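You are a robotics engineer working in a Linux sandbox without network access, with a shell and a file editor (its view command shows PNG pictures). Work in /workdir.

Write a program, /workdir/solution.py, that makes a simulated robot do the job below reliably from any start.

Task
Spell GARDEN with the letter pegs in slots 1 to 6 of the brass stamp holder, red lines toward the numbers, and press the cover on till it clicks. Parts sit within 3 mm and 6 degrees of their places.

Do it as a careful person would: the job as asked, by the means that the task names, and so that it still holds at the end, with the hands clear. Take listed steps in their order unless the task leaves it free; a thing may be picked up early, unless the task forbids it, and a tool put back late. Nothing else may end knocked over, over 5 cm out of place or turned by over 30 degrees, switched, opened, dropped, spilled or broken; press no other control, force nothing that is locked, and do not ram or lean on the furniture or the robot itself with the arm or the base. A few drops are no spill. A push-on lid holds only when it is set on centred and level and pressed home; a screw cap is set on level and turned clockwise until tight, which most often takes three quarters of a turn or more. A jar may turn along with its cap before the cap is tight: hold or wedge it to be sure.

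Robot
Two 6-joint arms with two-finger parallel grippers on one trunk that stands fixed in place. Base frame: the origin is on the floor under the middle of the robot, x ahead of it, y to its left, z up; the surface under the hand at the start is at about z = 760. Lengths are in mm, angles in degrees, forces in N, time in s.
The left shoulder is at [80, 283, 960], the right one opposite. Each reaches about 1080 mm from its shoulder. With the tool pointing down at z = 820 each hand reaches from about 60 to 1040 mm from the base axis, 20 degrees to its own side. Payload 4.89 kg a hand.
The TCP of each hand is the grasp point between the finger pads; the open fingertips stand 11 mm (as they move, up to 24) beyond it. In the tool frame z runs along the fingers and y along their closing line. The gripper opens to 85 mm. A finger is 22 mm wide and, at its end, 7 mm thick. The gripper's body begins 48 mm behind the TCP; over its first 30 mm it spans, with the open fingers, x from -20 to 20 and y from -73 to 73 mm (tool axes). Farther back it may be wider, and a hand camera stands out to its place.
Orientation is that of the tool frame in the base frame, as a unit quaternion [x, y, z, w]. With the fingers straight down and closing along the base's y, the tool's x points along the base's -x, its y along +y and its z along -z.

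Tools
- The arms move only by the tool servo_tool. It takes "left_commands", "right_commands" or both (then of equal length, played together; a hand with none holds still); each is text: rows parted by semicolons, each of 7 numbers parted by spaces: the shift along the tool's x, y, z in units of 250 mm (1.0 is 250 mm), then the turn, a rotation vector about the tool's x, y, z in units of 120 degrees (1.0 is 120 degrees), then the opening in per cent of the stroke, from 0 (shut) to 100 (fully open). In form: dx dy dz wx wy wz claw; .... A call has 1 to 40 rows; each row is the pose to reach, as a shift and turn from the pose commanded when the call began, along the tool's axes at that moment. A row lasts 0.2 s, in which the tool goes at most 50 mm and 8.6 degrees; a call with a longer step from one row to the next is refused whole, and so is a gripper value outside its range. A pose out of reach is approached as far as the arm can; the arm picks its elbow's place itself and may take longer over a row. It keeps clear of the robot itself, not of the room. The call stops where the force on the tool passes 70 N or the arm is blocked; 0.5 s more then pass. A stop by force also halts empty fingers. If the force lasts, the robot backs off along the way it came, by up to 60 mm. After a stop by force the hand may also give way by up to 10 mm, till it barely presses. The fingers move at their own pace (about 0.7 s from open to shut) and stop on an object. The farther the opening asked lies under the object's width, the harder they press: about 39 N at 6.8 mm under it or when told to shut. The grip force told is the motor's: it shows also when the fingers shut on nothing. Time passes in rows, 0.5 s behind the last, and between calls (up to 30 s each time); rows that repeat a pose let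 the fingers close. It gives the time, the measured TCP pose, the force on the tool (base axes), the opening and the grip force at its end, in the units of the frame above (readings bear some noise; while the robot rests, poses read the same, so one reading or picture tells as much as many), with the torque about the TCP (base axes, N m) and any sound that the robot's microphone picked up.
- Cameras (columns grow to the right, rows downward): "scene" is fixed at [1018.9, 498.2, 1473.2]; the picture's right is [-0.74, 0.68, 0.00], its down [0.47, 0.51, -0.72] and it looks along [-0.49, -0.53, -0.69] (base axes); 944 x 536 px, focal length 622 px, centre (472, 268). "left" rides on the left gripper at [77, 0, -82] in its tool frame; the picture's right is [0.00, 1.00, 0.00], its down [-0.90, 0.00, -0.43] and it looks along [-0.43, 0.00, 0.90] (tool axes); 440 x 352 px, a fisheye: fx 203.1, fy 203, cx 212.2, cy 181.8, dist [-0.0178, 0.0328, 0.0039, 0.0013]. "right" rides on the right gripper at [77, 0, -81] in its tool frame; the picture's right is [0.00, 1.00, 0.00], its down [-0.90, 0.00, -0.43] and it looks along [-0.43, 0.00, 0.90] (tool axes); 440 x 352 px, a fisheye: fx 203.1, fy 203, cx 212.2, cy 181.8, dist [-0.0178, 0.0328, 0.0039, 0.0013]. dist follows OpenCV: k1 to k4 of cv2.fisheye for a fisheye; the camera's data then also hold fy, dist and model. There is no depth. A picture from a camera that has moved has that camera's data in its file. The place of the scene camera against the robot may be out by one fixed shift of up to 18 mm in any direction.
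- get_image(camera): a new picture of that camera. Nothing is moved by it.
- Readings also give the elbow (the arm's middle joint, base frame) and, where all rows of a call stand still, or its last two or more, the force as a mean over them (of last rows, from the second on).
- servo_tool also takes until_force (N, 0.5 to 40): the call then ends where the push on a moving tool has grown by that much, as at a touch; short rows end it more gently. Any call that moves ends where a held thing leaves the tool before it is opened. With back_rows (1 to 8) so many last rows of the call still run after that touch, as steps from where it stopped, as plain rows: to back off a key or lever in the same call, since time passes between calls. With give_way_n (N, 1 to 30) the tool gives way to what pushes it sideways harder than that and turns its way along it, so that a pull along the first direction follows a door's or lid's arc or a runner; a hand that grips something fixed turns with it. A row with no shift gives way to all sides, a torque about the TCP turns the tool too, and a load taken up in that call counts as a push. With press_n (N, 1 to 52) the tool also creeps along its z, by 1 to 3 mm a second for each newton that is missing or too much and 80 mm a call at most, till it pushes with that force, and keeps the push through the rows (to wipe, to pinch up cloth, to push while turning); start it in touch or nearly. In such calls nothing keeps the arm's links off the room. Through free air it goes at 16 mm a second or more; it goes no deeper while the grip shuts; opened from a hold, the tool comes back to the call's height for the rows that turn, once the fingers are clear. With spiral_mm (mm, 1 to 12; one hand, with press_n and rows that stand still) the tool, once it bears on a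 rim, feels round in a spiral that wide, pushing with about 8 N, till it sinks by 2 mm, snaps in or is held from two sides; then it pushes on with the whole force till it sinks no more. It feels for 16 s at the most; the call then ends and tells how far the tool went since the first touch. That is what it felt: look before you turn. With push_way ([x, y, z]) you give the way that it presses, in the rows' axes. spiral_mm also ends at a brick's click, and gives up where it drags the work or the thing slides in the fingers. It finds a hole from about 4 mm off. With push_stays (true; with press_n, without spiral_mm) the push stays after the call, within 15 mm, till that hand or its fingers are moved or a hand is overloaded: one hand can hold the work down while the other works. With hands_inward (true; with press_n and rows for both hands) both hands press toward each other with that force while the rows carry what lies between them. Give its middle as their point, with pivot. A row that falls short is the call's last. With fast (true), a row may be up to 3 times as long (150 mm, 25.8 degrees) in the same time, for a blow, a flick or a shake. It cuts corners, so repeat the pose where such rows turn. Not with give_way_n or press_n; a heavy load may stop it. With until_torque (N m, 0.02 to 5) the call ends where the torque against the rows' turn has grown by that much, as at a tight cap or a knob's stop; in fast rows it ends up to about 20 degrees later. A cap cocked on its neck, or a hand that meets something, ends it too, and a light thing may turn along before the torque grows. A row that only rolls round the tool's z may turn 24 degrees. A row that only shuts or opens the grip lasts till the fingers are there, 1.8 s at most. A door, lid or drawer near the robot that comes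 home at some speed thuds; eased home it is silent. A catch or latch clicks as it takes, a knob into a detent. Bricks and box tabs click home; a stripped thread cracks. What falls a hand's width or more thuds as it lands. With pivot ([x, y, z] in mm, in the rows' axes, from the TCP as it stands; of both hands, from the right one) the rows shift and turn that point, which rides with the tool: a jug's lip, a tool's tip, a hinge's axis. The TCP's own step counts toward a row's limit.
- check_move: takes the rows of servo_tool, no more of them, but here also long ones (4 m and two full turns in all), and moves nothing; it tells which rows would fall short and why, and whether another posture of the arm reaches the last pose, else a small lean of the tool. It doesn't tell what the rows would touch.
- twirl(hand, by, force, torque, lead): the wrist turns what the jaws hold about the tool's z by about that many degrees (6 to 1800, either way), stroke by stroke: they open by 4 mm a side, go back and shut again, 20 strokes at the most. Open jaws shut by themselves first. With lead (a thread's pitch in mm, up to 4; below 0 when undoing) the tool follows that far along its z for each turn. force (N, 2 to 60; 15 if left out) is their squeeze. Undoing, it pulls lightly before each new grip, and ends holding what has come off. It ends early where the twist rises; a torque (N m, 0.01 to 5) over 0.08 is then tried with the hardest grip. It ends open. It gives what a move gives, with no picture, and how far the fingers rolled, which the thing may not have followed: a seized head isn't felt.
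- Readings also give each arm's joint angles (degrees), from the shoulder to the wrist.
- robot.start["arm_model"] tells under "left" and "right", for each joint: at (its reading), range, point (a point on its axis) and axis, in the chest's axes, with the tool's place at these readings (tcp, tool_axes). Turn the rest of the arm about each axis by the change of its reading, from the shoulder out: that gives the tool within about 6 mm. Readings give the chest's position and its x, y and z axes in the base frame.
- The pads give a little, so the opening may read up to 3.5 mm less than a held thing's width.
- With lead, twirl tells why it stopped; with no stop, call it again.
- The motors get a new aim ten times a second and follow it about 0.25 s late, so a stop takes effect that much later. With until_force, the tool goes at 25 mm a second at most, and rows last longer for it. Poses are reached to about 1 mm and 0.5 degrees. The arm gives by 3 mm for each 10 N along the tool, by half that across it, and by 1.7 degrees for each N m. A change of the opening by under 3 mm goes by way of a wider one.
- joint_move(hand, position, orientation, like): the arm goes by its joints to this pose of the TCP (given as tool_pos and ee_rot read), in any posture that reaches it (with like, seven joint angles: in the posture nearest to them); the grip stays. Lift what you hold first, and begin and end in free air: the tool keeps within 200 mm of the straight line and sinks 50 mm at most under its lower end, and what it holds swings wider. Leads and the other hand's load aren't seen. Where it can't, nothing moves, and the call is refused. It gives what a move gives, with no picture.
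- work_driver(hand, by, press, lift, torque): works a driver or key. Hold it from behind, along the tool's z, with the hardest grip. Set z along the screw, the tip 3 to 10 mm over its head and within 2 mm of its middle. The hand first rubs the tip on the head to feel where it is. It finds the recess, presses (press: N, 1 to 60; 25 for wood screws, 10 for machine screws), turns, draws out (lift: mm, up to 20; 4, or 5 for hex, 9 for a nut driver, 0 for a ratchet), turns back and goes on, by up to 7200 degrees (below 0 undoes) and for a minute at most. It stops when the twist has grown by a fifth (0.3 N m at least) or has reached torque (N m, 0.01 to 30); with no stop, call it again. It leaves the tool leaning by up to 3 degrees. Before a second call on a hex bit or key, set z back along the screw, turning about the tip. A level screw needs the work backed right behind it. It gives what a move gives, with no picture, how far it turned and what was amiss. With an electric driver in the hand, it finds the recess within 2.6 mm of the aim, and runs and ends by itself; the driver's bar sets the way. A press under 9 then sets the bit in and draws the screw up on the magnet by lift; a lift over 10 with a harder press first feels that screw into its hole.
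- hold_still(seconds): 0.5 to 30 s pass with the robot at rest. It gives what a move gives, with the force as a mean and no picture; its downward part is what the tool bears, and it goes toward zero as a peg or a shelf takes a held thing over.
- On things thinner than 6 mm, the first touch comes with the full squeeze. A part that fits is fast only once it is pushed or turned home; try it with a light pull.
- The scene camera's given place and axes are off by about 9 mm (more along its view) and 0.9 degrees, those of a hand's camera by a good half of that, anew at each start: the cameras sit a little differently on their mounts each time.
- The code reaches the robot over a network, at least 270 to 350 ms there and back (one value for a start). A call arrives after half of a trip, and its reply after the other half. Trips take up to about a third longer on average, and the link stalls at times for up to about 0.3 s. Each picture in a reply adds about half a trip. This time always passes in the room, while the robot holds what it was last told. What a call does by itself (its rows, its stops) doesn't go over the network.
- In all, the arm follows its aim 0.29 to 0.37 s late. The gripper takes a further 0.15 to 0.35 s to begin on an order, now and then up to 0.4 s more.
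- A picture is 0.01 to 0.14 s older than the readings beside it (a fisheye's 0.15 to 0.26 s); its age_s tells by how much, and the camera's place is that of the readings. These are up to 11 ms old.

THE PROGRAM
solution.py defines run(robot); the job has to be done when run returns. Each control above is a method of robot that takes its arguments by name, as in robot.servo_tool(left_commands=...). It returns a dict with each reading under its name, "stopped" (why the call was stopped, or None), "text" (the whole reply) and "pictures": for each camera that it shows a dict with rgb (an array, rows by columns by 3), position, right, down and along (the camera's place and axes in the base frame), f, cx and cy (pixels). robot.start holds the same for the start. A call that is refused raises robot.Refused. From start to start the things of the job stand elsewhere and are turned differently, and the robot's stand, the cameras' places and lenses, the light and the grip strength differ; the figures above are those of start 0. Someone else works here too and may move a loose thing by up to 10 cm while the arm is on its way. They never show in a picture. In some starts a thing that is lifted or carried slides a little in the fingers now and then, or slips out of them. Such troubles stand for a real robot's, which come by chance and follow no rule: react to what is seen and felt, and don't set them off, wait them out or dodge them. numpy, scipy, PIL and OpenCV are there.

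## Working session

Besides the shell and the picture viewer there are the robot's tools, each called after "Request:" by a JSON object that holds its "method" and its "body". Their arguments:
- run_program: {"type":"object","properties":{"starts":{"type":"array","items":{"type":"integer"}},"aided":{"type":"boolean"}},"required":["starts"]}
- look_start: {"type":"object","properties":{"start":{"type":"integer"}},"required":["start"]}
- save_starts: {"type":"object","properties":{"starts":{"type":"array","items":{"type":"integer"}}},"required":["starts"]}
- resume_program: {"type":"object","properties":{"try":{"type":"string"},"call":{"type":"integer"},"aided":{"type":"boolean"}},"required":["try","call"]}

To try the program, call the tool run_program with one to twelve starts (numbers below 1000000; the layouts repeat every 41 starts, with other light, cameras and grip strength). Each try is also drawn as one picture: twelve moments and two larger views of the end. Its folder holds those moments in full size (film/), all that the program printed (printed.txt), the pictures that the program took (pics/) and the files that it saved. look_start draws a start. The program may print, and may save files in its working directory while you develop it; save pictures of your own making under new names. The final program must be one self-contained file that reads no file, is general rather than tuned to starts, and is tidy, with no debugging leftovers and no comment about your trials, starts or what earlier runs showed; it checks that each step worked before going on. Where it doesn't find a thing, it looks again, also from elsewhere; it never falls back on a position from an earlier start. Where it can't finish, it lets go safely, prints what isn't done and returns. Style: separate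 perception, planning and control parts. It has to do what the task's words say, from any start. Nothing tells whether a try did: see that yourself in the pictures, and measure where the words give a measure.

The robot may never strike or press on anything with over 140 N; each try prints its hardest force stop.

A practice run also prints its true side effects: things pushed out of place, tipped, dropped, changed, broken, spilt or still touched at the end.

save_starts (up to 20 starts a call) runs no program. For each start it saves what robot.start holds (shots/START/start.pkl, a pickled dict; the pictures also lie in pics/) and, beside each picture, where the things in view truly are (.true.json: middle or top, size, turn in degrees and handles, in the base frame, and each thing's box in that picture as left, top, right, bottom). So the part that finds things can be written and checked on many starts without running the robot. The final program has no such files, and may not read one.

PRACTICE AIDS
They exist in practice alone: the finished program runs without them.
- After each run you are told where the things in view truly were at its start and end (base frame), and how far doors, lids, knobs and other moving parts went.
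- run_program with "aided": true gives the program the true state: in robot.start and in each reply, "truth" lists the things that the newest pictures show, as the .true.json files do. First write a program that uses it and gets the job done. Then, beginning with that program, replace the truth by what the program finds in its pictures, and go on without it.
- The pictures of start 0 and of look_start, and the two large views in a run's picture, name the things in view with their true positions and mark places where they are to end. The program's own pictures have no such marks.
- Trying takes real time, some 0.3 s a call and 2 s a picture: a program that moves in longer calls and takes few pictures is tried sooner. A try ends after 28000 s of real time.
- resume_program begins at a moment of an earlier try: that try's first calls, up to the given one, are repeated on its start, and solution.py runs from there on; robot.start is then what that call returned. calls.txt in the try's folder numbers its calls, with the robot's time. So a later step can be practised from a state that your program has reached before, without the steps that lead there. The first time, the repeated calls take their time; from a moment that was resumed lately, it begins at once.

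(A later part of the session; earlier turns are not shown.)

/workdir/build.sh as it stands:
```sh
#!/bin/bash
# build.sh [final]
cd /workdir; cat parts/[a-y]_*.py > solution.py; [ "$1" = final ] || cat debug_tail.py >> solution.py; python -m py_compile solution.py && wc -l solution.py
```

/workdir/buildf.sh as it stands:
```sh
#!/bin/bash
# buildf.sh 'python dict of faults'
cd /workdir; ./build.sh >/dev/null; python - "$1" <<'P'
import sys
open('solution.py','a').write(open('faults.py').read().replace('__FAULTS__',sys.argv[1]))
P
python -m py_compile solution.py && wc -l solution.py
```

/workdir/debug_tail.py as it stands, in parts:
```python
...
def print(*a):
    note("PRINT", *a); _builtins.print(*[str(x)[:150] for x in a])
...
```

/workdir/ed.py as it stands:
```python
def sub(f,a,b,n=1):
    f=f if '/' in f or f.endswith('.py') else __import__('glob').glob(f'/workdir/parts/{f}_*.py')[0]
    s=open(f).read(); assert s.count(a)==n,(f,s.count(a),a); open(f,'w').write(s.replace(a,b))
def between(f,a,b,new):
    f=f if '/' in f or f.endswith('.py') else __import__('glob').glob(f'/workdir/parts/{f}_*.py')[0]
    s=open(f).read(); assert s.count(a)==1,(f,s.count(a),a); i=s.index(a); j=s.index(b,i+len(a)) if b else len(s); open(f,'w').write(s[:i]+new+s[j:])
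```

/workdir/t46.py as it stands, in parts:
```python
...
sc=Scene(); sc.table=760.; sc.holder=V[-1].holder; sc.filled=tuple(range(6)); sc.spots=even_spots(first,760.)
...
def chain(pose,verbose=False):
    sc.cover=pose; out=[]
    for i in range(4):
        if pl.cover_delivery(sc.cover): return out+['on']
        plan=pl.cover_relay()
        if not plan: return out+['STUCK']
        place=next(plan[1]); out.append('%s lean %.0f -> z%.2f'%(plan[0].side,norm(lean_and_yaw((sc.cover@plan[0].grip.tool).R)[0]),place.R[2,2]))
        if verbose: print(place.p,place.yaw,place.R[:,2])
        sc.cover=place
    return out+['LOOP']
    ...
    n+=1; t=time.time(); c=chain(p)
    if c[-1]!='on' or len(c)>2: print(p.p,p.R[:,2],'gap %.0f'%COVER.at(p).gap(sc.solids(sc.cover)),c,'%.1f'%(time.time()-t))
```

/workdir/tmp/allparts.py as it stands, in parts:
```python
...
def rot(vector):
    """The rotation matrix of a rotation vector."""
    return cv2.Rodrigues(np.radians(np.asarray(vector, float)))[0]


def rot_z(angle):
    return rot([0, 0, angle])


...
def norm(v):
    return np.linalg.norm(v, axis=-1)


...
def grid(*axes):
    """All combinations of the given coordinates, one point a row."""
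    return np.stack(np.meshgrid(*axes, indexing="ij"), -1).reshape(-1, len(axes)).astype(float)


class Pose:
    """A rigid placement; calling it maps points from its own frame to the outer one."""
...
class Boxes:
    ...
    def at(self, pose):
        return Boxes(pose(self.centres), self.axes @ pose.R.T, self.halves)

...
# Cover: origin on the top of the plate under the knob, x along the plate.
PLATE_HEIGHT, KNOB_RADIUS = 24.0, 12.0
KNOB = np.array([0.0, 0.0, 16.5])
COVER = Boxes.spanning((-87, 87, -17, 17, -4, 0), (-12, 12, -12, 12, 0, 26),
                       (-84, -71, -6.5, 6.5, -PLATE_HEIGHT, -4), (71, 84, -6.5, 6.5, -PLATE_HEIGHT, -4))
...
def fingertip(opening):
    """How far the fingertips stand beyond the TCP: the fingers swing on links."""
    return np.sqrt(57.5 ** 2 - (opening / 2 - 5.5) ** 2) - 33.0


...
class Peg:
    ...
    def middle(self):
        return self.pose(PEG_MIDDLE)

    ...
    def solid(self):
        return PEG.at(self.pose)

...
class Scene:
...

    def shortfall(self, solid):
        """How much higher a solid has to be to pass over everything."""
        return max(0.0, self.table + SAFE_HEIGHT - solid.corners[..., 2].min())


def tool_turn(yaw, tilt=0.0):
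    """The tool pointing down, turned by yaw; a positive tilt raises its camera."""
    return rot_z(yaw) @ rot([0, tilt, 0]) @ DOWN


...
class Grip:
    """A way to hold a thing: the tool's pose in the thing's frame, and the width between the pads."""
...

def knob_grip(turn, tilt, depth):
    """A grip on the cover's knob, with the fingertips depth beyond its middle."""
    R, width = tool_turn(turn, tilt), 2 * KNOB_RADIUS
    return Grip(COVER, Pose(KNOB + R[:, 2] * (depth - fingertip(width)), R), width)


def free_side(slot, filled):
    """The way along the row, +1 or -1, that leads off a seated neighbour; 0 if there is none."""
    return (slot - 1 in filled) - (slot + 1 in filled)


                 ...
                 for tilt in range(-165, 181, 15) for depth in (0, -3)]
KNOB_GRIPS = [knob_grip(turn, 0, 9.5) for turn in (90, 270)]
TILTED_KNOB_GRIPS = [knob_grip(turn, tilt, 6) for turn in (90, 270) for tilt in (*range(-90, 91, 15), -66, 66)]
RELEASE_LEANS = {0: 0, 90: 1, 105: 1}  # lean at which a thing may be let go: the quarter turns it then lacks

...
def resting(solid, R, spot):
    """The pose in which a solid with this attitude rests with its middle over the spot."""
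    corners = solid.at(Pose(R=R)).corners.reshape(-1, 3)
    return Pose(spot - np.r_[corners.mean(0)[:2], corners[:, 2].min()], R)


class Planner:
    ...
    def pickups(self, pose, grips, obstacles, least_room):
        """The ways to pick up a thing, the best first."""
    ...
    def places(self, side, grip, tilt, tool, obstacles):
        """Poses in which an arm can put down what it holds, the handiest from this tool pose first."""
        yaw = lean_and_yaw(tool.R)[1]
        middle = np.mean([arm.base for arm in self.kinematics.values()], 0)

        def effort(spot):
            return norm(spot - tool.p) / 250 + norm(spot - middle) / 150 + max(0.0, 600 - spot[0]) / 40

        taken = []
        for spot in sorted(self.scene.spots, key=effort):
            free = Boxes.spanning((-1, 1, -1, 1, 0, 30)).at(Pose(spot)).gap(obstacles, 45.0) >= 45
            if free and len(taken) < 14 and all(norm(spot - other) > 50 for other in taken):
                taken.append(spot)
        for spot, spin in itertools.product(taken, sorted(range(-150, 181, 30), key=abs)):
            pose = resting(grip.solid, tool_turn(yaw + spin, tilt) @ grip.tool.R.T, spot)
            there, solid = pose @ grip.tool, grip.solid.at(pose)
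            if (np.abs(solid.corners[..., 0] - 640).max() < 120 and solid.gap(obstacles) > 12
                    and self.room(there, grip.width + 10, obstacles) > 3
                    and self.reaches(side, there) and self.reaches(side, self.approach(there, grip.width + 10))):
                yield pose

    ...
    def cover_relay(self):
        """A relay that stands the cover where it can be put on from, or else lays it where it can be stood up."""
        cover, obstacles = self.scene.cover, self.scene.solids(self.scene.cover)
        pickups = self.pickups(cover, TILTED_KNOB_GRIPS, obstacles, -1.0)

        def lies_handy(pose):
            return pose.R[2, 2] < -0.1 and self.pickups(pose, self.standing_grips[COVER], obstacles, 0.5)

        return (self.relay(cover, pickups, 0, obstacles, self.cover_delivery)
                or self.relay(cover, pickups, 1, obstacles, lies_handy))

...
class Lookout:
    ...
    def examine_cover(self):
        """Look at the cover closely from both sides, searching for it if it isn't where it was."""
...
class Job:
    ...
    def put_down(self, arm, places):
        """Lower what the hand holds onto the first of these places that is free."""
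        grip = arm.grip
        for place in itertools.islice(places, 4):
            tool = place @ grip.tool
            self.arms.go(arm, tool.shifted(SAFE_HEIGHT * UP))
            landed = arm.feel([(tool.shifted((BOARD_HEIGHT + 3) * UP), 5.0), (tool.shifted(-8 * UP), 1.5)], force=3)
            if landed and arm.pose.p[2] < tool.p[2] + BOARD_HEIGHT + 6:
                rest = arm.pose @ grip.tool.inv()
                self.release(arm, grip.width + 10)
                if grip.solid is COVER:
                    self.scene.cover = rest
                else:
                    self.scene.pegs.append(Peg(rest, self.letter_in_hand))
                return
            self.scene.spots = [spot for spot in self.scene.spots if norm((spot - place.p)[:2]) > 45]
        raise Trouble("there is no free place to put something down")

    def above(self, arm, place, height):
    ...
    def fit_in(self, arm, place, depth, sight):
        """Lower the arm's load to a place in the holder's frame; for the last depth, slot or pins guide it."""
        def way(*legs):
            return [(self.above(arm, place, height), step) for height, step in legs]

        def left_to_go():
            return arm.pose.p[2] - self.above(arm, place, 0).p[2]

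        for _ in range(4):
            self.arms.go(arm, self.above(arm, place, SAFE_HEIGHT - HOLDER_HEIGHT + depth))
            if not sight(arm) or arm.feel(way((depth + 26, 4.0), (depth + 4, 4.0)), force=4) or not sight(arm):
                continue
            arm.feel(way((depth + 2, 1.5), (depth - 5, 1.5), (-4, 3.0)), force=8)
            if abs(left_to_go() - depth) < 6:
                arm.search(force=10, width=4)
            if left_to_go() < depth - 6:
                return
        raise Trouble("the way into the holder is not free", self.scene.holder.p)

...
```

```bash
cd /workdir; for r in 29 46; do echo == $r; sed 's/  */ /g' runs/020_start$r/notes.txt | sed -n '/FAULT/,$p' | grep -v "view[0-9]\|letters_seated\|find_holder\|Peg(" | cut -c1-190 | head -150; done
```

```text
== 29
 159.2 FAULT: letting go at [ 697.8 -146.2 882.3]
 160.7 . right 1 {} [ 697.8 -146.5 882.4] err [ 0. -0.3 0.1] F [0.2, -0.3, 0.9] M [0.02, 0.02, -0.03] w 35.2 0.1 []
 160.7 PRINT set_cover: the right hand lost what it held (on purpose)
 160.7 > search_around [[ 697.8 -146.5 882.4]]
 169.3 < find_cover <[ 665.02 -262.61 783.14] yaw 179.4 z[-0.01 -0.97 -0.25]> cpu 4.0
 169.3 > set_cover []
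 169.3 > examine_cover []
 186.9 < find_cover <[ 665. -262.18 784.45] yaw -0.8 z[-0.01 -0.98 -0.18]> cpu 4.2
 186.9 > pick_cover [Pickup(right w24 open 36 cost 3.0 <[ 0. 16.56 23.87] yaw -90.0 z[-0. -0.91 -0.41]>)]
 196.7 > take [right <[ 664.51 -288.01 796.78] yaw -90.8 z[ 0. 0.57 -0.83]>]
 201.6 . right 17 {'until_force': 4} [ 664.6 -288.3 796.5] err [ 0.09 -0.29 -0.28] F [1.0, 1.0, -0.3] M [-0.02, 0.0, -0.01] w 39.8 0.2 []
 203.7 . right 1 {} [ 664.5 -288.3 796.7] err [-0.05 -0.14 0.06] F [-0.4, 0.4, 0.1] M [0.0, 0.01, 0.01] w 23.9 25.3 []
 203.7 < pick_cover right cpu 0.1
 203.7 > put_down [right]
 209.1 TRUE clear cover [619.0, -346.0, 856.0] yaw 130.0 tilt 37 [801.0, 912.0]
 211.8 TRUE clear cover [599.0, -381.0, 847.0] yaw 119.0 tilt 8 [819.0, 874.0]
 215.8 TRUE letter r peg [641.0, -194.0, 778.0] yaw 2.0 tilt 90 [768.0, 789.0]
 215.8 TRUE clear cover [600.0, -380.0, 793.0] yaw 119.0 tilt 8 [765.0, 821.0]
 215.8 . right 23 {'until_force': 3} [ 612.2 -373.5 816.4] err [ 0.44 -0.08 14.13] F [0.0, -0.4, -0.7] M [0.08, 0.08, 0.0] w 23.9 24.6 ['stopped in row 16 (right hand): the force on the tool
 217.4 TRUE clear cover [602.0, -379.0, 789.0] yaw 119.0 tilt 3 [760.0, 819.0]
 217.4 . right 1 {} [ 612.2 -373.5 816.4] err [ 0.44 -0.08 0. ] F [-0.2, 0.9, -0.1] M [-0.02, 0.0, 0.04] w 33.5 0.1 []
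 219.3 > examine_cover []
 225.7 . right 1 {} [ 624.5 -390.6 870.8] err [ 0.93 0.23 -0.45] F [0.1, 0.3, -0.8] M [-0.01, -0.02, -0.02] w 84.9 0.1 []
 233.9 < find_cover <[ 601.82 -378.16 786.97] yaw 118.4 z[ 0.02 -0.04 1. ]> cpu 3.9
 233.9 > pick_cover [Pickup(right w24 open 36 cost 1.9 <[ 0. 0. 31.13] yaw -90.0 z[ 0. 0. -1.]>)]
 242.4 > take [right <[ 602.43 -379.62 818.41] yaw -151.6 z[-0.02 0.04 -1. ]>]
 245.9 . right 10 {'until_force': 4} [ 602.7 -380.2 818.2] err [ 0.27 -0.58 -0.21] F [-0.9, -0.6, 0.2] M [-0.02, 0.0, -0.01] w 40.0 0.1 []
 247.5 . right 1 {} [ 602.7 -380.2 818.4] err [ 0.13 -0.29 0.1 ] F [0.4, -0.5, 1.2] M [0.03, 0.02, -0.01] w 23.9 25.0 []
 247.5 < pick_cover right cpu 0.1
 247.5 > press_on [right <[ 0. 0. 24.] yaw 0.0 z[0. 0. 1.]>]
 250.2 TRUE clear cover [602.0, -378.0, 829.0] yaw 119.0 tilt 3 [799.0, 859.0]
 253.8 TRUE clear cover [603.0, -378.0, 828.0] yaw 118.0 tilt 41 [794.0, 863.0]
 253.8 FAULT: letting go at [ 620.3 -370.1 850.9]
 255.4 TRUE clear cover [565.0, -404.0, 779.0] yaw 123.0 tilt 114 [750.0, 809.0]
 255.4 . right 1 {} [ 620.3 -370.1 851. ] err [ 0.17 -0.02 0.02] F [0.5, -1.2, -0.4] M [0.02, -0.01, -0.02] w 36.5 0.0 []
 255.4 PRINT set_cover: the right hand lost what it held (on purpose)
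 255.4 > search_around [[ 620.3 -370.1 851. ]]
 264.6 < find_cover <[ 566.25 -402.88 780.09] yaw 122.8 z[-0.77 -0.47 -0.44]> cpu 4.0
 264.6 > set_cover []
 264.6 > examine_cover []
 282.3 < find_cover <[ 566.21 -402.73 779.35] yaw 122.3 z[-0.76 -0.48 -0.44]> cpu 4.1
 282.3 > pick_cover [Pickup(right w24 open 36 cost 2.9 <[ -0. -18.13 16.5 ] yaw -90.0 z[ 0. 1. -0.]>)]
 297.7 > take [right <[ 547.24 -416.3 791.02] yaw 31.6 z[ 0.35 0.26 -0.9 ]>]
 302.8 . right 18 {'until_force': 4} [ 547.7 -416.9 790.6] err [ 0.46 -0.6 -0.42] F [0.3, -0.3, -0.6] M [0.01, -0.01, -0.01] w 39.9 0.0 []
 304.4 . right 1 {} [ 547.1 -416.1 790.6] err [-0.37 0.5 -0.21] F [0.1, 0.1, 0.2] M [-0.04, 0.04, -0.01] w 24.0 24.9 []
 304.4 < pick_cover right cpu 0.1
 304.4 > put_down [right]
 308.4 TRUE clear cover [596.0, -383.0, 837.0] yaw 122.0 tilt 103 [814.0, 859.0]
 312.0 TRUE letter r peg [641.0, -194.0, 778.0] yaw 2.0 tilt 90 [768.0, 789.0]
 312.0 TRUE clear cover [594.0, -383.0, 784.0] yaw 122.0 tilt 103 [761.0, 807.0]
 312.0 . right 23 {'until_force': 3} [ 578.5 -393. 799.4] err [-0.47 0.21 16.3 ] F [0.5, -0.1, 0.5] M [0.02, -0.01, 0.03] w 24.0 25.1 ['stopped in row 14 (right hand): the force on the tool 
 313.6 TRUE clear cover [593.0, -384.0, 781.0] yaw 122.0 tilt 107 [753.0, 810.0]
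 313.6 . right 1 {} [ 578.5 -393. 799.4] err [-0.47 0.21 0. ] F [-0.3, -0.3, -0.2] M [0.0, 0.03, 0.02] w 33.6 0.2 []
 315.5 TRUE clear cover [589.0, -387.0, 780.0] yaw 122.0 tilt 116 [749.0, 811.0]
 315.5 > examine_cover []
 331.1 < find_cover <[ 589.65 -385.76 783.21] yaw 121.2 z[-0.77 -0.44 -0.47]> cpu 4.0
 331.1 > pick_cover [Pickup(right w24 open 36 cost 3.0 <[ -0. -18.13 16.5 ] yaw -90.0 z[ 0. 1. -0.]>)]
 346.5 > take [right <[ 570.72 -398.55 790.51] yaw 30.0 z[ 0.38 0.27 -0.88]>]
 351.9 . right 19 {'until_force': 4} [ 571.1 -399.2 790.4] err [ 0.38 -0.65 -0.11] F [0.8, -0.5, -0.8] M [-0.04, 0.01, 0.03] w 39.8 0.0 []
 353.6 . right 1 {} [ 571. -399.2 790.3] err [ 0.09 -0.32 -0.15] F [0.0, -0.5, 0.1] M [-0.01, 0.01, 0.01] w 24.2 24.7 []
 353.6 < pick_cover right cpu 0.1
 353.6 > put_down [right]
 355.8 TRUE clear cover [592.0, -383.0, 783.0] yaw 121.0 tilt 61 [751.0, 815.0]
 355.8 . right 15 {} [ 571.6 -399.2 859.3] err [-7.02 -6.51 7.93] F [0.9, 0.1, -0.5] M [0.03, 0.02, 0.03] w 11.9 0.0 ['stopped in row 7 (right hand): the held thing left the tool; the comman
 355.8 PRINT set_cover: the right hand lost what it held
 355.8 > search_around [[ 571.6 -399.2 859.3]]
 368.2 < find_cover <[ 594.1 -382.58 781.85] yaw 120.4 z[-0.73 -0.46 0.51]> cpu 4.5
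 368.2 > set_cover []
 368.2 > examine_cover []
 385.3 < find_cover <[ 593.84 -382.62 781.67] yaw 120.5 z[-0.73 -0.46 0.5 ]> cpu 4.6
 385.3 > pick_cover [Pickup(right w24 open 36 cost 1.9 <[ -0. -15.7 25.57] yaw 90.0 z[ 0. 0.87 -0.5 ]>)]
 394.8 > take [right <[ 582.24 -391.02 807.9 ] yaw -149.5 z[-0.03 0.05 -1. ]>]
 398.7 . right 12 {'until_force': 4} [ 582.8 -391.6 808.3] err [ 0.56 -0.58 0.4 ] F [1.0, -0.8, -0.3] M [-0.01, 0.0, -0.01] w 39.8 0.1 []
 400.2 TRUE clear cover [593.0, -384.0, 783.0] yaw 121.0 tilt 62 [751.0, 815.0]
 400.2 . right 1 {} [ 582.8 -391.7 808.4] err [ 0.28 -0.39 0.3 ] F [0.0, -1.1, -0.5] M [-0.01, 0.03, 0.0] w 24.1 24.9 []
 400.2 < pick_cover right cpu 0.1
 400.2 > put_down [right]
 405.0 TRUE clear cover [601.0, -380.0, 847.0] yaw 120.0 tilt 2 [821.0, 872.0]
 409.0 TRUE clear cover [600.0, -380.0, 792.0] yaw 120.0 tilt 2 [766.0, 819.0]
 409.0 . right 23 {'until_force': 3} [ 613.5 -372.1 815.8] err [-0.5 -0.34 14.12] F [-0.2, 0.6, -1.0] M [0.01, 0.01, 0.0] w 24.1 24.7 ['stopped in row 16 (right hand): the force on the tool 
 411.2 TRUE clear cover [600.0, -380.0, 789.0] yaw 120.0 tilt 3 [760.0, 819.0]
 411.2 . right 1 {} [ 613.6 -372.2 815.9] err [-0.4 -0.44 0.1 ] F [-0.5, -0.3, 0.0] M [0.01, -0.01, 0.0] w 34.4 0.1 []
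 413.4 > examine_cover []
 419.7 . right 1 {} [ 623. -390.9 871.2] err [-0.33 -0.49 0.51] F [-0.4, -0.4, 0.3] M [0.0, 0.02, 0.0] w 84.7 0.1 []
 427.9 < find_cover <[ 599.78 -380.11 787.53] yaw 120.0 z[ 0.02 -0.04 1. ]> cpu 3.9
 427.9 > pick_cover [Pickup(right w24 open 36 cost 1.9 <[ 0. 0. 31.13] yaw 90.0 z[ 0. 0. -1.]>)]
 436.4 > take [right <[ 600.38 -381.57 818.76] yaw -150.0 z[-0.03 0.05 -1. ]>]
 440.0 . right 10 {'until_force': 4} [ 600.6 -382.1 819. ] err [ 0.22 -0.53 0.24] F [-0.6, 0.1, 1.0] M [0.0, 0.02, 0.0] w 39.7 0.1 []
 441.7 . right 1 {} [ 600.6 -382.1 819.1] err [ 0.11 -0.26 0.22] F [0.1, 0.4, 0.3] M [0.02, 0.0, 0.02] w 24.0 24.6 []
 441.7 < pick_cover right cpu 0.1
 441.7 > press_on [right <[ 0. 0. 24.] yaw 180.0 z[0. 0. 1.]>]
 444.5 TRUE clear cover [600.0, -381.0, 834.0] yaw 120.0 tilt 3 [804.0, 864.0]
 448.2 TRUE clear cover [601.0, -379.0, 833.0] yaw 120.0 tilt 43 [799.0, 868.0]
 448.2 FAULT: letting go at [ 619.3 -369.6 854.9]
 449.8 TRUE clear cover [569.0, -399.0, 780.0] yaw 118.0 tilt 114 [749.0, 810.0]
 449.8 . right 1 {} [ 619.3 -369.7 854.9] err [ 0.04 0.44 -0.11] F [0.3, -0.1, -0.5] M [0.01, 0.0, 0.0] w 36.4 0.1 []
 449.8 PRINT set_cover: the right hand lost what it held (on purpose)
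 449.8 > search_around [[ 619.3 -369.7 854.9]]
 458.8 < find_cover <[ 571.18 -398.88 780.17] yaw 118.1 z[-0.8 -0.4 -0.45]> cpu 3.9
 458.8 > set_cover []
 458.8 > examine_cover []
 476.3 < find_cover <[ 570.39 -398.82 782.98] yaw 117.9 z[-0.8 -0.4 -0.45]> cpu 4.1
 476.3 > pick_cover [Pickup(right w24 open 36 cost 2.9 <[ -0. -18.13 16.5 ] yaw -90.0 z[ 0. 1. -0.]>)]
 491.8 > take [right <[ 550.85 -410.23 790.3 ] yaw 26.7 z[ 0.38 0.25 -0.89]>]
 497.1 . right 19 {'until_force': 4} [ 551.2 -410.2 790.3] err [ 0.35 0.03 -0. ] F [0.6, -0.6, 0.3] M [0.01, 0.0, -0.04] w 40.0 0.1 []
 498.7 . right 1 {} [ 551.1 -410.2 790.5] err [0.07 0.02 0.2 ] F [-0.1, 0.2, -0.1] M [0.04, 0.02, 0.03] w 23.9 25.3 []
 498.7 < pick_cover right cpu 0.1
 498.7 > put_down [right]
 502.6 TRUE clear cover [594.0, -383.0, 836.0] yaw 117.0 tilt 103 [814.0, 859.0]
 506.4 TRUE letter r peg [641.0, -194.0, 778.0] yaw 1.0 tilt 90 [768.0, 789.0]
 506.4 TRUE clear cover [595.0, -382.0, 784.0] yaw 117.0 tilt 101 [761.0, 806.0]
 506.4 . right 23 {'until_force': 3} [ 578.8 -390.9 799.3] err [ 0.53 0.34 15.63] F [0.7, -0.3, 0.4] M [0.04, -0.02, -0.01] w 23.9 24.9 ['stopped in row 15 (right hand): the force on the too
 508.4 TRUE letter r peg [641.0, -194.0, 778.0] yaw 3.0 tilt 90 [768.0, 789.0]
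 508.4 TRUE clear cover [593.0, -383.0, 781.0] yaw 117.0 tilt 106 [753.0, 810.0]
 508.4 . right 1 {} [ 578.8 -390.9 799.3] err [0.53 0.34 0. ] F [0.6, 0.2, -0.3] M [-0.01, 0.0, -0.02] w 33.9 0.0 []
 510.3 TRUE clear cover [589.0, -386.0, 780.0] yaw 117.0 tilt 116 [749.0, 811.0]
 510.3 > examine_cover []
 525.9 < find_cover <[ 589.89 -385.08 783.81] yaw 117.1 z[-0.8 -0.39 -0.47]> cpu 4.0
 525.9 > pick_cover [Pickup(right w24 open 36 cost 2.6 <[ -0. -18.13 16.5 ] yaw -90.0 z[ 0. 1. -0.]>)]
 541.4 > take [right <[ 569.86 -396.1 791. ] yaw 25.8 z[ 0.39 0.25 -0.88]>]
 546.5 . right 18 {'until_force': 4} [ 569.4 -396.1 791.1] err [-0.46 0. 0.1 ] F [0.3, -0.6, 1.1] M [0.0, 0.01, 0.02] w 40.5 0.1 []
 548.3 . right 1 {} [ 569.3 -396.1 791.1] err [-0.33 0. 0.05] F [-0.4, 0.5, 0.0] M [-0.03, 0.0, 0.0] w 24.1 24.6 []
 548.3 < pick_cover right cpu 0.1
 548.3 > put_down [right]
 552.2 TRUE clear cover [595.0, -383.0, 836.0] yaw 116.0 tilt 103 [813.0, 859.0]
 555.9 TRUE letter r peg [641.0, -194.0, 778.0] yaw 1.0 tilt 90 [768.0, 789.0]
 555.9 TRUE clear cover [595.0, -382.0, 784.0] yaw 116.0 tilt 103 [761.0, 807.0]
 555.9 . right 23 {'until_force': 3} [ 577.8 -390.6 799.6] err [ 0.35 0.64 15.89] F [-0.1, 0.0, 0.4] M [0.05, 0.01, -0.03] w 24.1 24.4 ['stopped in row 14 (right hand): the force on the tool
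 557.5 TRUE letter r peg [641.0, -194.0, 778.0] yaw 3.0 tilt 90 [768.0, 789.0]
 557.5 TRUE clear cover [593.0, -383.0, 781.0] yaw 116.0 tilt 108 [752.0, 810.0]
 557.5 . right 1 {} [ 577.8 -390.6 799.6] err [0.35 0.64 0. ] F [-0.4, 0.7, 0.1] M [0.0, -0.02, 0.0] w 33.5 0.1 []
 559.4 TRUE clear cover [589.0, -385.0, 780.0] yaw 116.0 tilt 116 [749.0, 811.0]
 559.4 > examine_cover []
 575.0 < find_cover <[ 589.89 -384.62 783.63] yaw 116.0 z[-0.8 -0.37 -0.47]> cpu 4.1
 575.0 > pick_cover [Pickup(right w24 open 36 cost 2.8 <[ -0. -18.13 16.5 ] yaw -90.0 z[ 0. 1. -0.]>)]
 590.5 > take [right <[ 569.77 -395.35 791. ] yaw 24.8 z[ 0.4 0.24 -0.88]>]
 595.9 . right 19 {'until_force': 4} [ 569.8 -395.8 790.8] err [ 0.03 -0.45 -0.2 ] F [0.0, 1.1, 0.2] M [-0.03, 0.01, 0.01] w 40.0 0.1 []
 597.6 . right 1 {} [ 569.7 -395.9 790.8] err [-0.09 -0.32 -0.1 ] F [0.0, 0.3, 0.9] M [0.02, -0.02, 0.01] w 24.0 24.6 []
 597.6 < pick_cover right cpu 0.1
 597.6 > put_down [right]
 601.5 TRUE clear cover [594.0, -382.0, 836.0] yaw 115.0 tilt 103 [813.0, 860.0]
 605.2 TRUE letter r peg [641.0, -194.0, 778.0] yaw 1.0 tilt 90 [768.0, 789.0]
 605.2 TRUE clear cover [595.0, -383.0, 784.0] yaw 115.0 tilt 103 [760.0, 807.0]
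 605.2 . right 23 {'until_force': 3} [ 577.9 -391.1 799. ] err [ 0.54 -0.32 15.59] F [0.5, 0.2, 0.3] M [0.05, 0.0, 0.0] w 24.0 25.0 ['stopped in row 14 (right hand): the force on the tool ch
 606.8 TRUE letter r peg [641.0, -194.0, 778.0] yaw 3.0 tilt 90 [768.0, 789.0]
 606.8 TRUE clear cover [593.0, -384.0, 781.0] yaw 115.0 tilt 108 [752.0, 810.0]
 606.8 . right 1 {} [ 577.9 -391.1 799. ] err [ 0.54 -0.32 0. ] F [0.5, 0.2, -0.1] M [-0.02, -0.01, -0.01] w 33.5 0.2 []
 608.7 TRUE clear cover [589.0, -386.0, 780.0] yaw 115.0 tilt 116 [749.0, 811.0]
 608.7 > examine_cover []
 624.2 < find_cover <[ 590.46 -385.04 783.67] yaw 114.7 z[-0.81 -0.35 -0.47]> cpu 4.1
== 46
 161.3 FAULT: letting go at [ 644.7 -103.1 882.8]
 162.8 . right 1 {} [ 644.7 -103.3 882.8] err [ 0. -0.2 0. ] F [-0.1, -0.3, 0.8] M [0.0, 0.01, 0.0] w 35.5 0.1 []
 162.8 PRINT set_cover: the right hand lost what it held (on purpose)
 162.8 > search_around [[ 644.7 -103.3 882.8]]
 170.0 < find_cover <[ 712.85 -149.14 781.85] yaw 123.0 z[-0.84 -0.52 -0.16]> cpu 4.1
 170.0 > set_cover []
 170.0 > examine_cover []
 188.0 < find_cover <[ 712.96 -148.52 781.71] yaw 123.0 z[-0.84 -0.54 -0.06]> cpu 3.9
 188.0 > pick_cover [Pickup(right w24 open 36 cost 3.0 <[ -0. -16.56 23.87] yaw 90.0 z[ 0. 0.91 -0.41]>)]
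 197.6 > take [right <[ 692.65 -162.72 797.63] yaw -148.8 z[ 0.35 0.3 -0.89]>]
 202.5 . right 17 {'until_force': 4} [ 691. -162.8 797.1] err [-1.65 -0.08 -0.53] F [-0.5, 0.2, -0.1] M [0.01, 0.0, -0.01] w 40.1 0.0 []
 204.0 . right 1 {} [ 690.9 -163. 797.1] err [-0.93 -0.24 -0.26] F [-0.1, 0.2, 0.2] M [0.0, -0.02, -0.04] w 24.0 22.8 []
 204.0 < pick_cover right cpu 0.1
 204.0 > put_down [right]
 209.2 TRUE clear cover [674.0, -64.0, 854.0] yaw 173.0 tilt 32 [803.0, 904.0]
 211.7 TRUE clear cover [662.0, -42.0, 845.0] yaw -178.0 tilt 9 [818.0, 873.0]
 216.7 TRUE clear cover [660.0, -40.0, 786.0] yaw -178.0 tilt 9 [758.0, 813.0]
 216.7 . right 23 {'until_force': 3} [659.4 -26.6 811.1] err [-0.13 0.52 7.62] F [-0.3, 0.0, 0.4] M [0.0, 0.01, 0.0] w 24.0 23.4 ['stopped in row 21 (right hand): the force on the tool chang
 218.2 TRUE clear cover [659.0, -37.0, 785.0] yaw -178.0 tilt 0 [760.0, 810.0]
 218.2 . right 1 {} [658.4 -27.2 811.1] err [-1.13 -0.08 0. ] F [0.1, 0.0, -0.6] M [-0.04, -0.01, 0.02] w 33.4 0.1 []
 220.3 > examine_cover []
 241.6 < find_cover <[658.89 -37.14 782.73] yaw 2.0 z[0.01 0. 1. ]> cpu 4.1
 241.6 > pick_cover [Pickup(right w24 open 36 cost 2.4 <[ 0. 0. 31.13] yaw -90.0 z[ 0. 0. -1.]>)]
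 250.6 > take [right <[658.66 -37.38 813.77] yaw 92.4 z[ 0. 0. -1.]>]
 254.1 . right 10 {'until_force': 4} [658.9 -36.2 813.1] err [ 0.24 1.18 -0.67] F [0.0, -0.5, 0.1] M [0.01, -0.01, -0.02] w 40.5 0.1 []
 255.9 . right 1 {} [658.9 -36.2 813.2] err [ 0.12 0.59 -0.23] F [-0.7, 0.3, 0.5] M [-0.01, -0.05, 0.0] w 23.4 22.7 []
 255.9 < pick_cover right cpu 0.1
 255.9 > press_on [right <[ 0. 0. 24.] yaw 0.0 z[0. 0. 1.]>]
 258.8 TRUE clear cover [658.0, -37.0, 826.0] yaw -178.0 tilt 0 [801.0, 851.0]
 262.6 TRUE clear cover [659.0, -39.0, 824.0] yaw -178.0 tilt 40 [794.0, 855.0]
 262.6 FAULT: letting go at [659.5 -57.1 846.5]
 264.1 TRUE clear cover [657.0, -20.0, 778.0] yaw -178.0 tilt 63 [752.0, 805.0]
 264.1 . right 1 {} [659.5 -57.1 846.6] err [-0.08 -0.25 -0.22] F [0.3, -0.6, 0.8] M [0.0, 0.01, -0.04] w 35.4 0.1 []
 264.1 PRINT set_cover: the right hand lost what it held (on purpose)
 264.1 > search_around [[659.5 -57.1 846.6]]
 270.4 . right 1 {} [ 655.2 -122.6 910.8] err [0.16 1.24 0.54] F [0.3, 0.2, -0.8] M [0.03, 0.01, 0.01] w 85.4 0.1 []
 275.6 < find_cover <[657.51 -26.25 780.01] yaw 1.9 z[-0.03 1. 0.08]> cpu 4.7
 275.6 > set_cover []
 275.6 > examine_cover []
 292.6 . right 1 {} [628.3 -43.7 843.9] err [-1.72 -1.38 -0.12] F [0.7, 0.4, 0.7] M [-0.03, -0.03, 0.02] w 85.4 0.0 []
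 302.4 < find_cover <[657.62 -21.39 777.07] yaw 2.1 z[-0.03 0.88 0.48]> cpu 4.4
 302.4 > pick_cover [Pickup(right w24 open 36 cost 2.5 <[ -0. -15.7 25.57] yaw 90.0 z[ 0. 0.87 -0.5 ]>)]
 311.9 > take [right <[656.96 -6.47 803.14] yaw 92.1 z[ 0. -0.02 -1. ]>]
 315.8 . right 12 {'until_force': 4} [655.4 -6. 802.6] err [-1.56 0.47 -0.54] F [-0.3, -0.2, 0.9] M [0.04, -0.01, 0.02] w 39.6 0.0 []
 317.4 . right 1 {} [655.4 -6. 802.7] err [-0.78 0.23 -0.17] F [-0.7, 0.2, 0.1] M [0.0, -0.03, 0.0] w 23.9 22.9 []
 317.4 < pick_cover right cpu 0.1
 317.4 > put_down [right]
 322.1 TRUE clear cover [660.0, 0.0, 846.0] yaw -178.0 tilt 2 [820.0, 871.0]
 327.2 TRUE clear cover [660.0, -1.0, 785.0] yaw -178.0 tilt 2 [760.0, 811.0]
 327.2 . right 23 {'until_force': 3} [660.6 -15.9 809.2] err [ 0.06 -0.85 7.52] F [0.6, 0.3, 0.3] M [-0.02, 0.04, -0.03] w 23.9 23.3 ['stopped in row 21 (right hand): the force on the tool c
 328.7 TRUE clear cover [660.0, -2.0, 785.0] yaw -178.0 tilt 0 [760.0, 810.0]
 328.7 . right 1 {} [660.5 -15.8 809.2] err [-0.04 -0.75 0. ] F [0.0, 0.2, 1.1] M [0.04, -0.02, 0.01] w 33.5 0.0 []
 331.1 > examine_cover []
 347.2 < find_cover <[660.31 -1.97 782.89] yaw 2.2 z[0. 0. 1.]> cpu 4.2
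 347.2 > pick_cover [Pickup(right w24 open 36 cost 2.5 <[ 0. 0. 31.13] yaw -90.0 z[ 0. 0. -1.]>)]
 359.1 > take [right <[660.3 -0.76 814.04] yaw -87.7 z[-0. -0. -1.]>]
 362.8 . right 11 {'until_force': 4} [661. 0.9 813.8] err [ 0.7 1.66 -0.24] F [0.2, -0.2, -0.3] M [0.01, 0.03, -0.02] w 40.7 0.0 []
 364.5 . right 1 {} [661. 0.9 813.9] err [ 0.35 0.83 -0.02] F [-0.2, 0.4, -0.5] M [0.02, -0.01, 0.02] w 23.5 22.5 []
 364.5 < pick_cover right cpu 0.1
 364.5 > press_on [right <[ 0. 0. 24.] yaw 180.0 z[0. 0. 1.]>]
 367.3 TRUE clear cover [660.0, -3.0, 831.0] yaw -178.0 tilt 0 [806.0, 856.0]
 371.0 TRUE clear cover [661.0, -3.0, 828.0] yaw -178.0 tilt 44 [798.0, 859.0]
 371.0 FAULT: letting go at [661.7 -21.7 850.9]
 372.9 TRUE clear cover [658.0, 33.0, 777.0] yaw -177.0 tilt 90 [760.0, 794.0]
 372.9 . right 1 {} [661.7 -21.7 851. ] err [ 0.12 0.12 -0.18] F [0.2, 0.0, 0.2] M [0.0, -0.02, 0.01] w 35.5 0.1 []
 372.9 PRINT set_cover: the right hand lost what it held (on purpose)
 372.9 > search_around [[661.7 -21.7 851. ]]
 384.5 < find_cover <[657.63 30.12 778.57] yaw 3.5 z[-0.06 1. -0.04]> cpu 4.1
 384.5 > set_cover []
 384.5 > examine_cover []
 413.9 < find_cover <[657.82 30.97 777.08] yaw 3.3 z[-0.06 1. 0.06]> cpu 4.5
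 413.9 PRINT set_cover: the cover lies where no hand can take it
 413.9 > set_cover []
 413.9 > examine_cover []
 433.6 < find_cover <[657.76 31.1 776.82] yaw 3.2 z[-0.06 1. 0.06]> cpu 4.6
 433.6 PRINT set_cover: the cover lies where no hand can take it
 433.6 > set_cover []
 433.6 > examine_cover []
 453.6 < find_cover <[657.74 31.17 777.28] yaw 3.3 z[-0.06 1. 0.06]> cpu 4.2
 453.6 PRINT set_cover: the cover lies where no hand can take it
 453.6 > set_cover []
 453.6 > examine_cover []
 472.6 < find_cover <[658.12 27.13 776.37] yaw -176.6 z[-0.06 0.98 -0.18]> cpu 4.3
 472.6 > pick_cover [Pickup(left w24 open 31 cost 5.3 <[ 0. 18.13 16.5 ] yaw -90.0 z[-0. -1. -0.]>)]
 482.8 > take [left <[656.69 49.39 793.22] yaw 92.9 z[ 0. -0.18 -0.98]>]
 487.1 . left 16 {'until_force': 4} [658.2 52.1 804.3] err [ 1.51 2.71 11.08] F [0.4, 0.1, 0.9] M [-0.02, 0.02, -0.03] w 35.0 0.0 ['stopped in row 14 (left hand): the force on the tool chang
 488.2 . left 1 {} [658.1 52.2 804.4] err [ 1.46 0.76 -0.01] F [-0.6, 0.0, 0.0] M [0.0, 0.02, -0.01] w 35.0 0.1 []
 490.1 PRINT set_cover: a finger met something
 490.1 > search_around [[656.69 49.39 793.22]]
 499.7 < find_pegs [] cpu 8.5
 499.7 > set_cover []
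 499.7 > examine_cover []
 515.3 . left 1 {} [638.4 1.2 857.3] err [ 1.73 -1.88 1.15] F [1.1, 0.2, -0.2] M [0.02, 0.02, -0.03] w 84.7 0.0 []
 524.8 < find_cover <[657.81 31.21 776.72] yaw 3.3 z[-0.06 1. 0.06]> cpu 4.3
 524.8 PRINT set_cover: the cover lies where no hand can take it
 524.8 > set_cover []
 524.8 > examine_cover []
 544.3 < find_cover <[657.74 31. 776.85] yaw 3.3 z[-0.06 1. 0.06]> cpu 4.4
 544.3 PRINT set_cover: the cover lies where no hand can take it
 553.9 PRINT Not done: G is not in slot 1; A is not in slot 2; R is not in slot 3; D is not in slot 4; E is not in slot 5; N is not in slot 6; the cover is not on
 553.9 END real 407 cpu 118
```

```bash
cd /workdir && python - <<'E'
from ed import *
sub('b','''PLATE_HEIGHT, KNOB_RADIUS = 24.0, 12.0
KNOB = np.array([0.0, 0.0, 16.5])
''','''PLATE_HEIGHT, KNOB_RADIUS, FOOT_RADIUS = 24.0, 12.0, 6.5
KNOB, FEET = np.array([0.0, 0.0, 16.5]), grid((-77.5, 77.5), [0], [-19])
''')
between('f','def knob_grip','def free_side','''def cover_grip(turn, tilt, depth, part=KNOB, radius=KNOB_RADIUS, cost=0.0):
    """A grip on a round part of the cover, with the fingertips depth beyond its middle."""
    R, width = tool_turn(turn, tilt), 2 * radius
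    return Grip(COVER, Pose(part + R[:, 2] * (depth - fingertip(width)), R), width, cost)


''')
between('f','KNOB_GRIPS = [knob_grip(turn, 0','RELEASE_LEANS =','''KNOB_GRIPS = [cover_grip(turn, 0, 9.5) for turn in (90, 270)]
TILTED_KNOB_GRIPS = [cover_grip(turn, tilt, 6) for turn in (90, 270) for tilt in (*range(-90, 91, 15), -66, 66)]
FOOT_GRIPS = [cover_grip(turn, tilt, 7, foot, FOOT_RADIUS, cost=2.0) for foot in FEET for turn in (90, 270)
              for tilt in (-120, -105, -90, 90, 105, 120)]
''')
sub('f','self.pickups(cover, TILTED_KNOB_GRIPS, obstacles, -1.0)','self.pickups(cover, TILTED_KNOB_GRIPS + FOOT_GRIPS, obstacles, -1.0)')
sub('f','''        for spot, spin in itertools.product(taken, sorted(range(-150, 181, 30), key=abs)):
            pose = resting(grip.solid, tool_turn(yaw + spin, tilt) @ grip.tool.R.T, spot)
''','''        poses = [resting(grip.solid, tool_turn(yaw + spin, tilt) @ grip.tool.R.T, spot)
                 for spot in taken for spin in sorted(range(-150, 181, 30), key=abs)]
        for pose in sorted(poses, key=lambda pose: not self.scene.even_under(grip.solid.at(pose))):
''')
sub('f','''    def shortfall(self, solid):''','''    def even_under(self, solid):
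        """Is the ground even all along a thing, from the one to the other of its last two boxes?"""
        points = np.linspace(*solid.centres[-2:], 9)
        return norm((points[:, None] - self.spots)[..., :2]).min(1).max() < 15

    def shortfall(self, solid):''')
sub('h','''force=3)
            if landed and''','''force=3)
            self.scene.spots = [spot for spot in self.scene.spots if norm((spot - place.p)[:2]) > 35]
            if landed and''')
sub('h','''                return
            self.scene.spots = [spot for spot in self.scene.spots if norm((spot - place.p)[:2]) > 45]
''','''                return
''')
sub('h','"""Lower what the hand holds onto the first of these places that is free."""','"""Lower what the hand holds onto the first of these places that is free; no place is tried twice."""')
sub('h','''        for _ in range(4):
            self.lookout.examine_cover()''','''        for _ in range(5):
            self.lookout.examine_cover()''')
sub('t46.py',"out.append('%s lean %.0f -> z%.2f'%(plan[0].side,","out.append('%s w%.0f even %d lean %.0f -> z%.2f'%(plan[0].side,plan[0].grip.width,sc.even_under(COVER.at(place)),")
sub('t46.py',"if c[-1]!='on' or len(c)>2:","if c[-1]!='on' or len(c)>2 or 'even 0' in str(c):")
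sub('t46.py',"rng=np","print(chain(resting(COVER,rot_z(3)@rot([-90,0,0]),np.array([658,33,760.])),True))\nrng=np")
E
python t46.py
```

```text
[627.22  76.96 780.55] -168.09774350669693 301 [('S', array([685. , 300. , 786.5])), ('B', array([ 554. , -212. ,  786.5])), ('T', array([625. , 339. , 786.5]))]
[660.14  -4.1  778.32] -178.0 [ 0.03 -0.97 -0.26]
[659.76   0.38 784.55] 32.00000000000002 [-0.06  0.09  0.99]
['left w24 even 1 lean 7 -> z-0.26', 'right w24 even 1 lean 39 -> z0.99', 'on'] 2.4593825340270996
[660.21  -4.1  778.32] -177.0 [ 0.05 -0.96 -0.26]
[659.76   0.37 784.55] 33.00000000000001 [-0.06  0.09  0.99]
['left w13 even 1 lean 0 -> z-0.26', 'right w24 even 1 lean 39 -> z0.99', 'on']
[762.15 192.93 777.54] [ 0.65  0.73 -0.22] gap 30 ['left w24 even 0 lean 37 -> z0.99', 'on'] 0.3
[739.64 166.61 777.  ] [0.93 0.37 0.  ] gap 29 ['left w24 even 0 lean 24 -> z0.99', 'on'] 0.4
[ 681.31 -286.08  777.  ] [ 0.99 -0.14  0.  ] gap 30 ['right w24 even 1 lean 0 -> z-0.26', 'right w24 even 1 lean 39 -> z0.99', 'on'] 1.3
[ 592.01 -298.49  777.54] [ 0.3   0.93 -0.22] gap 30 ['right w24 even 1 lean 13 -> z-0.26', 'right w24 even 1 lean 39 -> z0.99', 'on'] 1.7
[ 586.01 -278.48  777.54] [ 0.55  0.8  -0.22] gap 16 ['right w13 even 1 lean 2 -> z-0.26', 'right w24 even 1 lean 39 -> z0.99', 'on'] 0.7
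[633.88 178.78 777.54] [-0.71  0.67 -0.22] gap 2 ['left w24 even 0 lean 37 -> z0.99', 'on'] 0.3
[633.55   2.85 777.54] [ 0.    0.97 -0.22] gap 22 ['left w24 even 1 lean 13 -> z-0.26', 'right w24 even 1 lean 39 -> z0.99', 'on'] 2.0
[729.17 185.98 777.54] [-0.2  -0.95 -0.22] gap 30 ['left w24 even 0 lean 37 -> z0.99', 'on'] 0.3
[571.73 181.88 777.01] [-0.23 -0.85  0.47] gap 30 ['left w24 even 0 lean 2 -> z1.00', 'on'] 0.3
[636.35 178.23 777.54] [ 0.4  -0.89 -0.22] gap 30 ['left w24 even 0 lean 37 -> z0.99', 'on'] 0.4
[ 751.73 -262.17  777.54] [ 0.96  0.15 -0.22] gap 30 ['right w24 even 1 lean 13 -> z-0.26', 'right w24 even 1 lean 39 -> z0.99', 'on'] 1.0
[ 549.97 -130.93  777.54] [-0.73 -0.64 -0.22] gap 30 ['right w13 even 1 lean 2 -> z-0.26', 'right w24 even 1 lean 39 -> z0.99', 'on'] 0.6
[613.2  194.55 777.01] [-0.6  -0.65  0.47] gap 14 ['left w24 even 0 lean 2 -> z1.00', 'on'] 0.3
[746.92 159.01 777.  ] [-0.92 -0.38  0.  ] gap 24 ['left w24 even 0 lean 24 -> z0.99', 'on'] 0.4
[ 725.21 -198.97  777.54] [-0.97  0.01 -0.22] gap 30 ['right w24 even 1 lean 13 -> z-0.26', 'right w24 even 1 lean 39 -> z0.99', 'on'] 1.0
[742.78 -29.18 777.54] [ 0.59  0.77 -0.22] gap 30 ['left w24 even 0 lean 37 -> z0.99', 'on'] 0.4
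[653.77 -48.93 777.54] [-0.46  0.86 -0.22] gap 30 ['right w24 even 1 lean 13 -> z-0.26', 'right w24 even 1 lean 39 -> z0.99', 'on'] 2.3
[709.22 159.2  777.54] [ 0.17  0.96 -0.22] gap 29 ['left w24 even 0 lean 37 -> z0.99', 'on'] 0.4
[751.93 118.43 777.  ] [-0.96  0.29  0.  ] gap 14 ['left w24 even 1 lean 0 -> z-0.26', 'right w24 even 1 lean 39 -> z0.99', 'on'] 1.0
[576.56 134.12 777.54] [ 0.15 -0.96 -0.22] gap 10 ['left w24 even 1 lean 13 -> z-0.26', 'right w24 even 1 lean 39 -> z0.99', 'on'] 1.3
[696.56 185.67 777.54] [-0.25 -0.94 -0.22] gap 30 ['left w24 even 1 lean 13 -> z-0.26', 'right w24 even 1 lean 39 -> z0.99', 'on'] 1.4
[ 637.71 -177.57  777.54] [-0.97  0.1  -0.22] gap 30 ['right w24 even 1 lean 13 -> z-0.26', 'right w24 even 1 lean 39 -> z0.99', 'on'] 1.5
[ 600.96 -184.92  777.54] [-0.88 -0.42 -0.22] gap 11 ['right w13 even 1 lean 2 -> z-0.26', 'right w24 even 1 lean 39 -> z0.99', 'on'] 0.6
[679.95 -13.15 777.54] [ 0.63  0.74 -0.22] gap 8 ['left w24 even 0 lean 37 -> z0.99', 'on'] 0.4
```

```bash
cd /workdir && ./buildf.sh '{"only_cover":9,"cover":[("moving",1,[0,170,0],[0,0,20]),("side",40,[0,0,0],[-50,0,0]),("side",45,[0,0,0],[55,0,0]),("holder",50,[0,32,0],[-40,0,0]),("holder",50,[0,-38,0],[40,0,0])]}'
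```

```text
2051 solution.py
```

Request:
{"method": "run_program", "body": {"starts": [29,46], "aided": true}}

```text
start 29: the program ran to its end; ended at 477 s after 174 calls; force stops 0; side effects: none; picture: runs/021_start29/film.png
truly, at the start (base frame, mm): stamp holder middle [668.0, 4.0, 777.0], turned -78.0 degrees; letter g peg middle [533.0, 228.0, 786.0], turned -126.0 degrees; letter a peg middle [539.0, 107.0, 778.0], turned -59.0 degrees; letter r peg middle [627.0, -191.0, 786.0], turned 24.0 degrees; letter d peg middle [596.0, 331.0, 786.0], turned 49.0 degrees; letter e peg middle [569.0, 295.0, 786.0], turned -150.0 degrees; letter n peg middle [528.0, -279.0, 786.0], turned 41.0 degrees; clear cover middle [698.0, -319.0, 789.0], turned 153.0 degrees; letter t peg middle [627.0, 302.0, 786.0], turned -11.0 degrees; letter s peg middle [686.0, 263.0, 786.0], turned 170.0 degrees; first letter board middle [629.0, 270.0, 764.0], turned -95.0 degrees; letter b peg middle [559.0, -235.0, 786.0], turned 86.0 degrees; second letter board middle [614.0, -241.0, 764.0], turned -97.0 degrees; square acrylic block middle [802.0, -172.0, 770.0], turned -77.0 degrees; long lettering stamp middle [802.0, -172.0, 764.0], turned 103.0 degrees; ink pad lid middle [864.0, -278.0, 766.0], turned -4.0 degrees
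truly, at the end (base frame, mm): stamp holder middle [668.0, 4.0, 777.0], turned -78.0 degrees; letter g peg middle [533.0, 228.0, 786.0], turned -126.0 degrees; letter a peg middle [539.0, 107.0, 778.0], turned -59.0 degrees; letter r peg middle [607.0, -223.0, 778.0], turned 53.0 degrees; letter d peg middle [596.0, 331.0, 786.0], turned 49.0 degrees; letter e peg middle [569.0, 295.0, 786.0], turned -150.0 degrees; letter n peg middle [528.0, -279.0, 786.0], turned 41.0 degrees; clear cover middle [626.0, -425.0, 778.0], turned 122.0 degrees; letter t peg middle [627.0, 302.0, 786.0], turned -11.0 degrees; letter b peg middle [559.0, -235.0, 786.0], turned 86.0 degrees; first letter board middle [629.0, 270.0, 764.0], turned -95.0 degrees; white tag middle [790.0, -610.0, 760.0], turned -96.0 degrees; letter s peg middle [686.0, 263.0, 786.0], turned 170.0 degrees; second letter board middle [614.0, -241.0, 764.0], turned -97.0 degrees; heat tool switch middle [910.0, -621.0, 820.0], slid to 0.0 (shut 0.0, open 12.0)
truly, parts that move: heat tool switch slides from 0 (shut) to 12 (open) mm: 0 at the start, 0 to 0 on the way, 0 at the end
set_cover: the right hand lost what it held (on purpose)
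set_cover: the right hand lost what it held (on purpose)
set_cover: the cover lies where no hand can take it
set_cover: the cover is not as it was seen
set_cover: the cover is not as it was seen
set_cover: the cover is not as it was seen
set_cover: the cover is not as it was seen
set_cover: the cover is not as it was seen
set_cover: the cover is not as it was seen
Not done: G is not in slot 1; A is not in slot 2; R is not in slot 3; D is not in slot 4; E is not in slot 5; N is not in slot 6; the cover is not on

start 46: the program ran to its end; ended at 1263 s after 443 calls; force stops 0; side effects: none; picture: runs/021_start46/film.png
truly, at the start (base frame, mm): stamp holder middle [626.0, 80.0, 777.0], turned -168.0 degrees; letter g peg middle [730.0, 366.0, 786.0], turned -154.0 degrees; letter a peg middle [629.0, 289.0, 786.0], turned 95.0 degrees; letter r peg middle [610.0, -156.0, 786.0], turned -142.0 degrees; letter d peg middle [508.0, 163.0, 773.0], turned 164.0 degrees; letter e peg middle [632.0, 381.0, 786.0], turned -5.0 degrees; letter n peg middle [523.0, -118.0, 786.0], turned 3.0 degrees; clear cover middle [643.0, -272.0, 789.0], turned 94.0 degrees; letter b peg middle [554.0, -212.0, 786.0], turned 106.0 degrees; second letter board middle [607.0, -200.0, 764.0], turned -77.0 degrees; letter t peg middle [625.0, 339.0, 786.0], turned -11.0 degrees; letter s peg middle [685.0, 300.0, 786.0], turned 170.0 degrees; square acrylic block middle [802.0, -122.0, 770.0], turned -77.0 degrees; long lettering stamp middle [802.0, -122.0, 764.0], turned 103.0 degrees; first letter board middle [628.0, 307.0, 764.0], turned -95.0 degrees; ink pad lid middle [864.0, -228.0, 766.0], turned -4.0 degrees
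truly, at the end (base frame, mm): stamp holder middle [626.0, 80.0, 777.0], turned -168.0 degrees; letter g peg middle [730.0, 366.0, 786.0], turned -154.0 degrees; letter a peg middle [629.0, 289.0, 786.0], turned 95.0 degrees; letter r peg middle [576.0, -158.0, 778.0], turned -131.0 degrees; letter d peg middle [508.0, 163.0, 773.0], turned 164.0 degrees; letter e peg middle [632.0, 381.0, 786.0], turned -5.0 degrees; letter n peg middle [523.0, -118.0, 786.0], turned 3.0 degrees; clear cover middle [627.0, 77.0, 805.0], turned 12.0 degrees; letter t peg middle [625.0, 339.0, 786.0], turned -11.0 degrees; first letter board middle [628.0, 307.0, 764.0], turned -95.0 degrees; letter s peg middle [685.0, 300.0, 786.0], turned 170.0 degrees; white tag middle [790.0, -560.0, 760.0], turned -96.0 degrees; letter b peg middle [554.0, -212.0, 786.0], turned 106.0 degrees; second letter board middle [607.0, -200.0, 764.0], turned -77.0 degrees
truly, parts that move: heat tool switch slides from 0 (shut) to 12 (open) mm: 0 at the start, 0 to 0 on the way, 0 at the end
set_cover: the right hand lost what it held (on purpose)
set_cover: the cover is not to be seen
set_cover: the cover is not as it was seen
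set_cover: the cover is not to be seen
set_cover: the right hand lost what it held (on purpose)
set_cover: the right hand lost what it held (on purpose)
set_cover: the right hand lost what it held (on purpose)
set_cover: the left hand lost what it held (on purpose)
Not done: G is not in slot 1; A is not in slot 2; R is not in slot 3; D is not in slot 4; E is not in slot 5; N is not in slot 6
```

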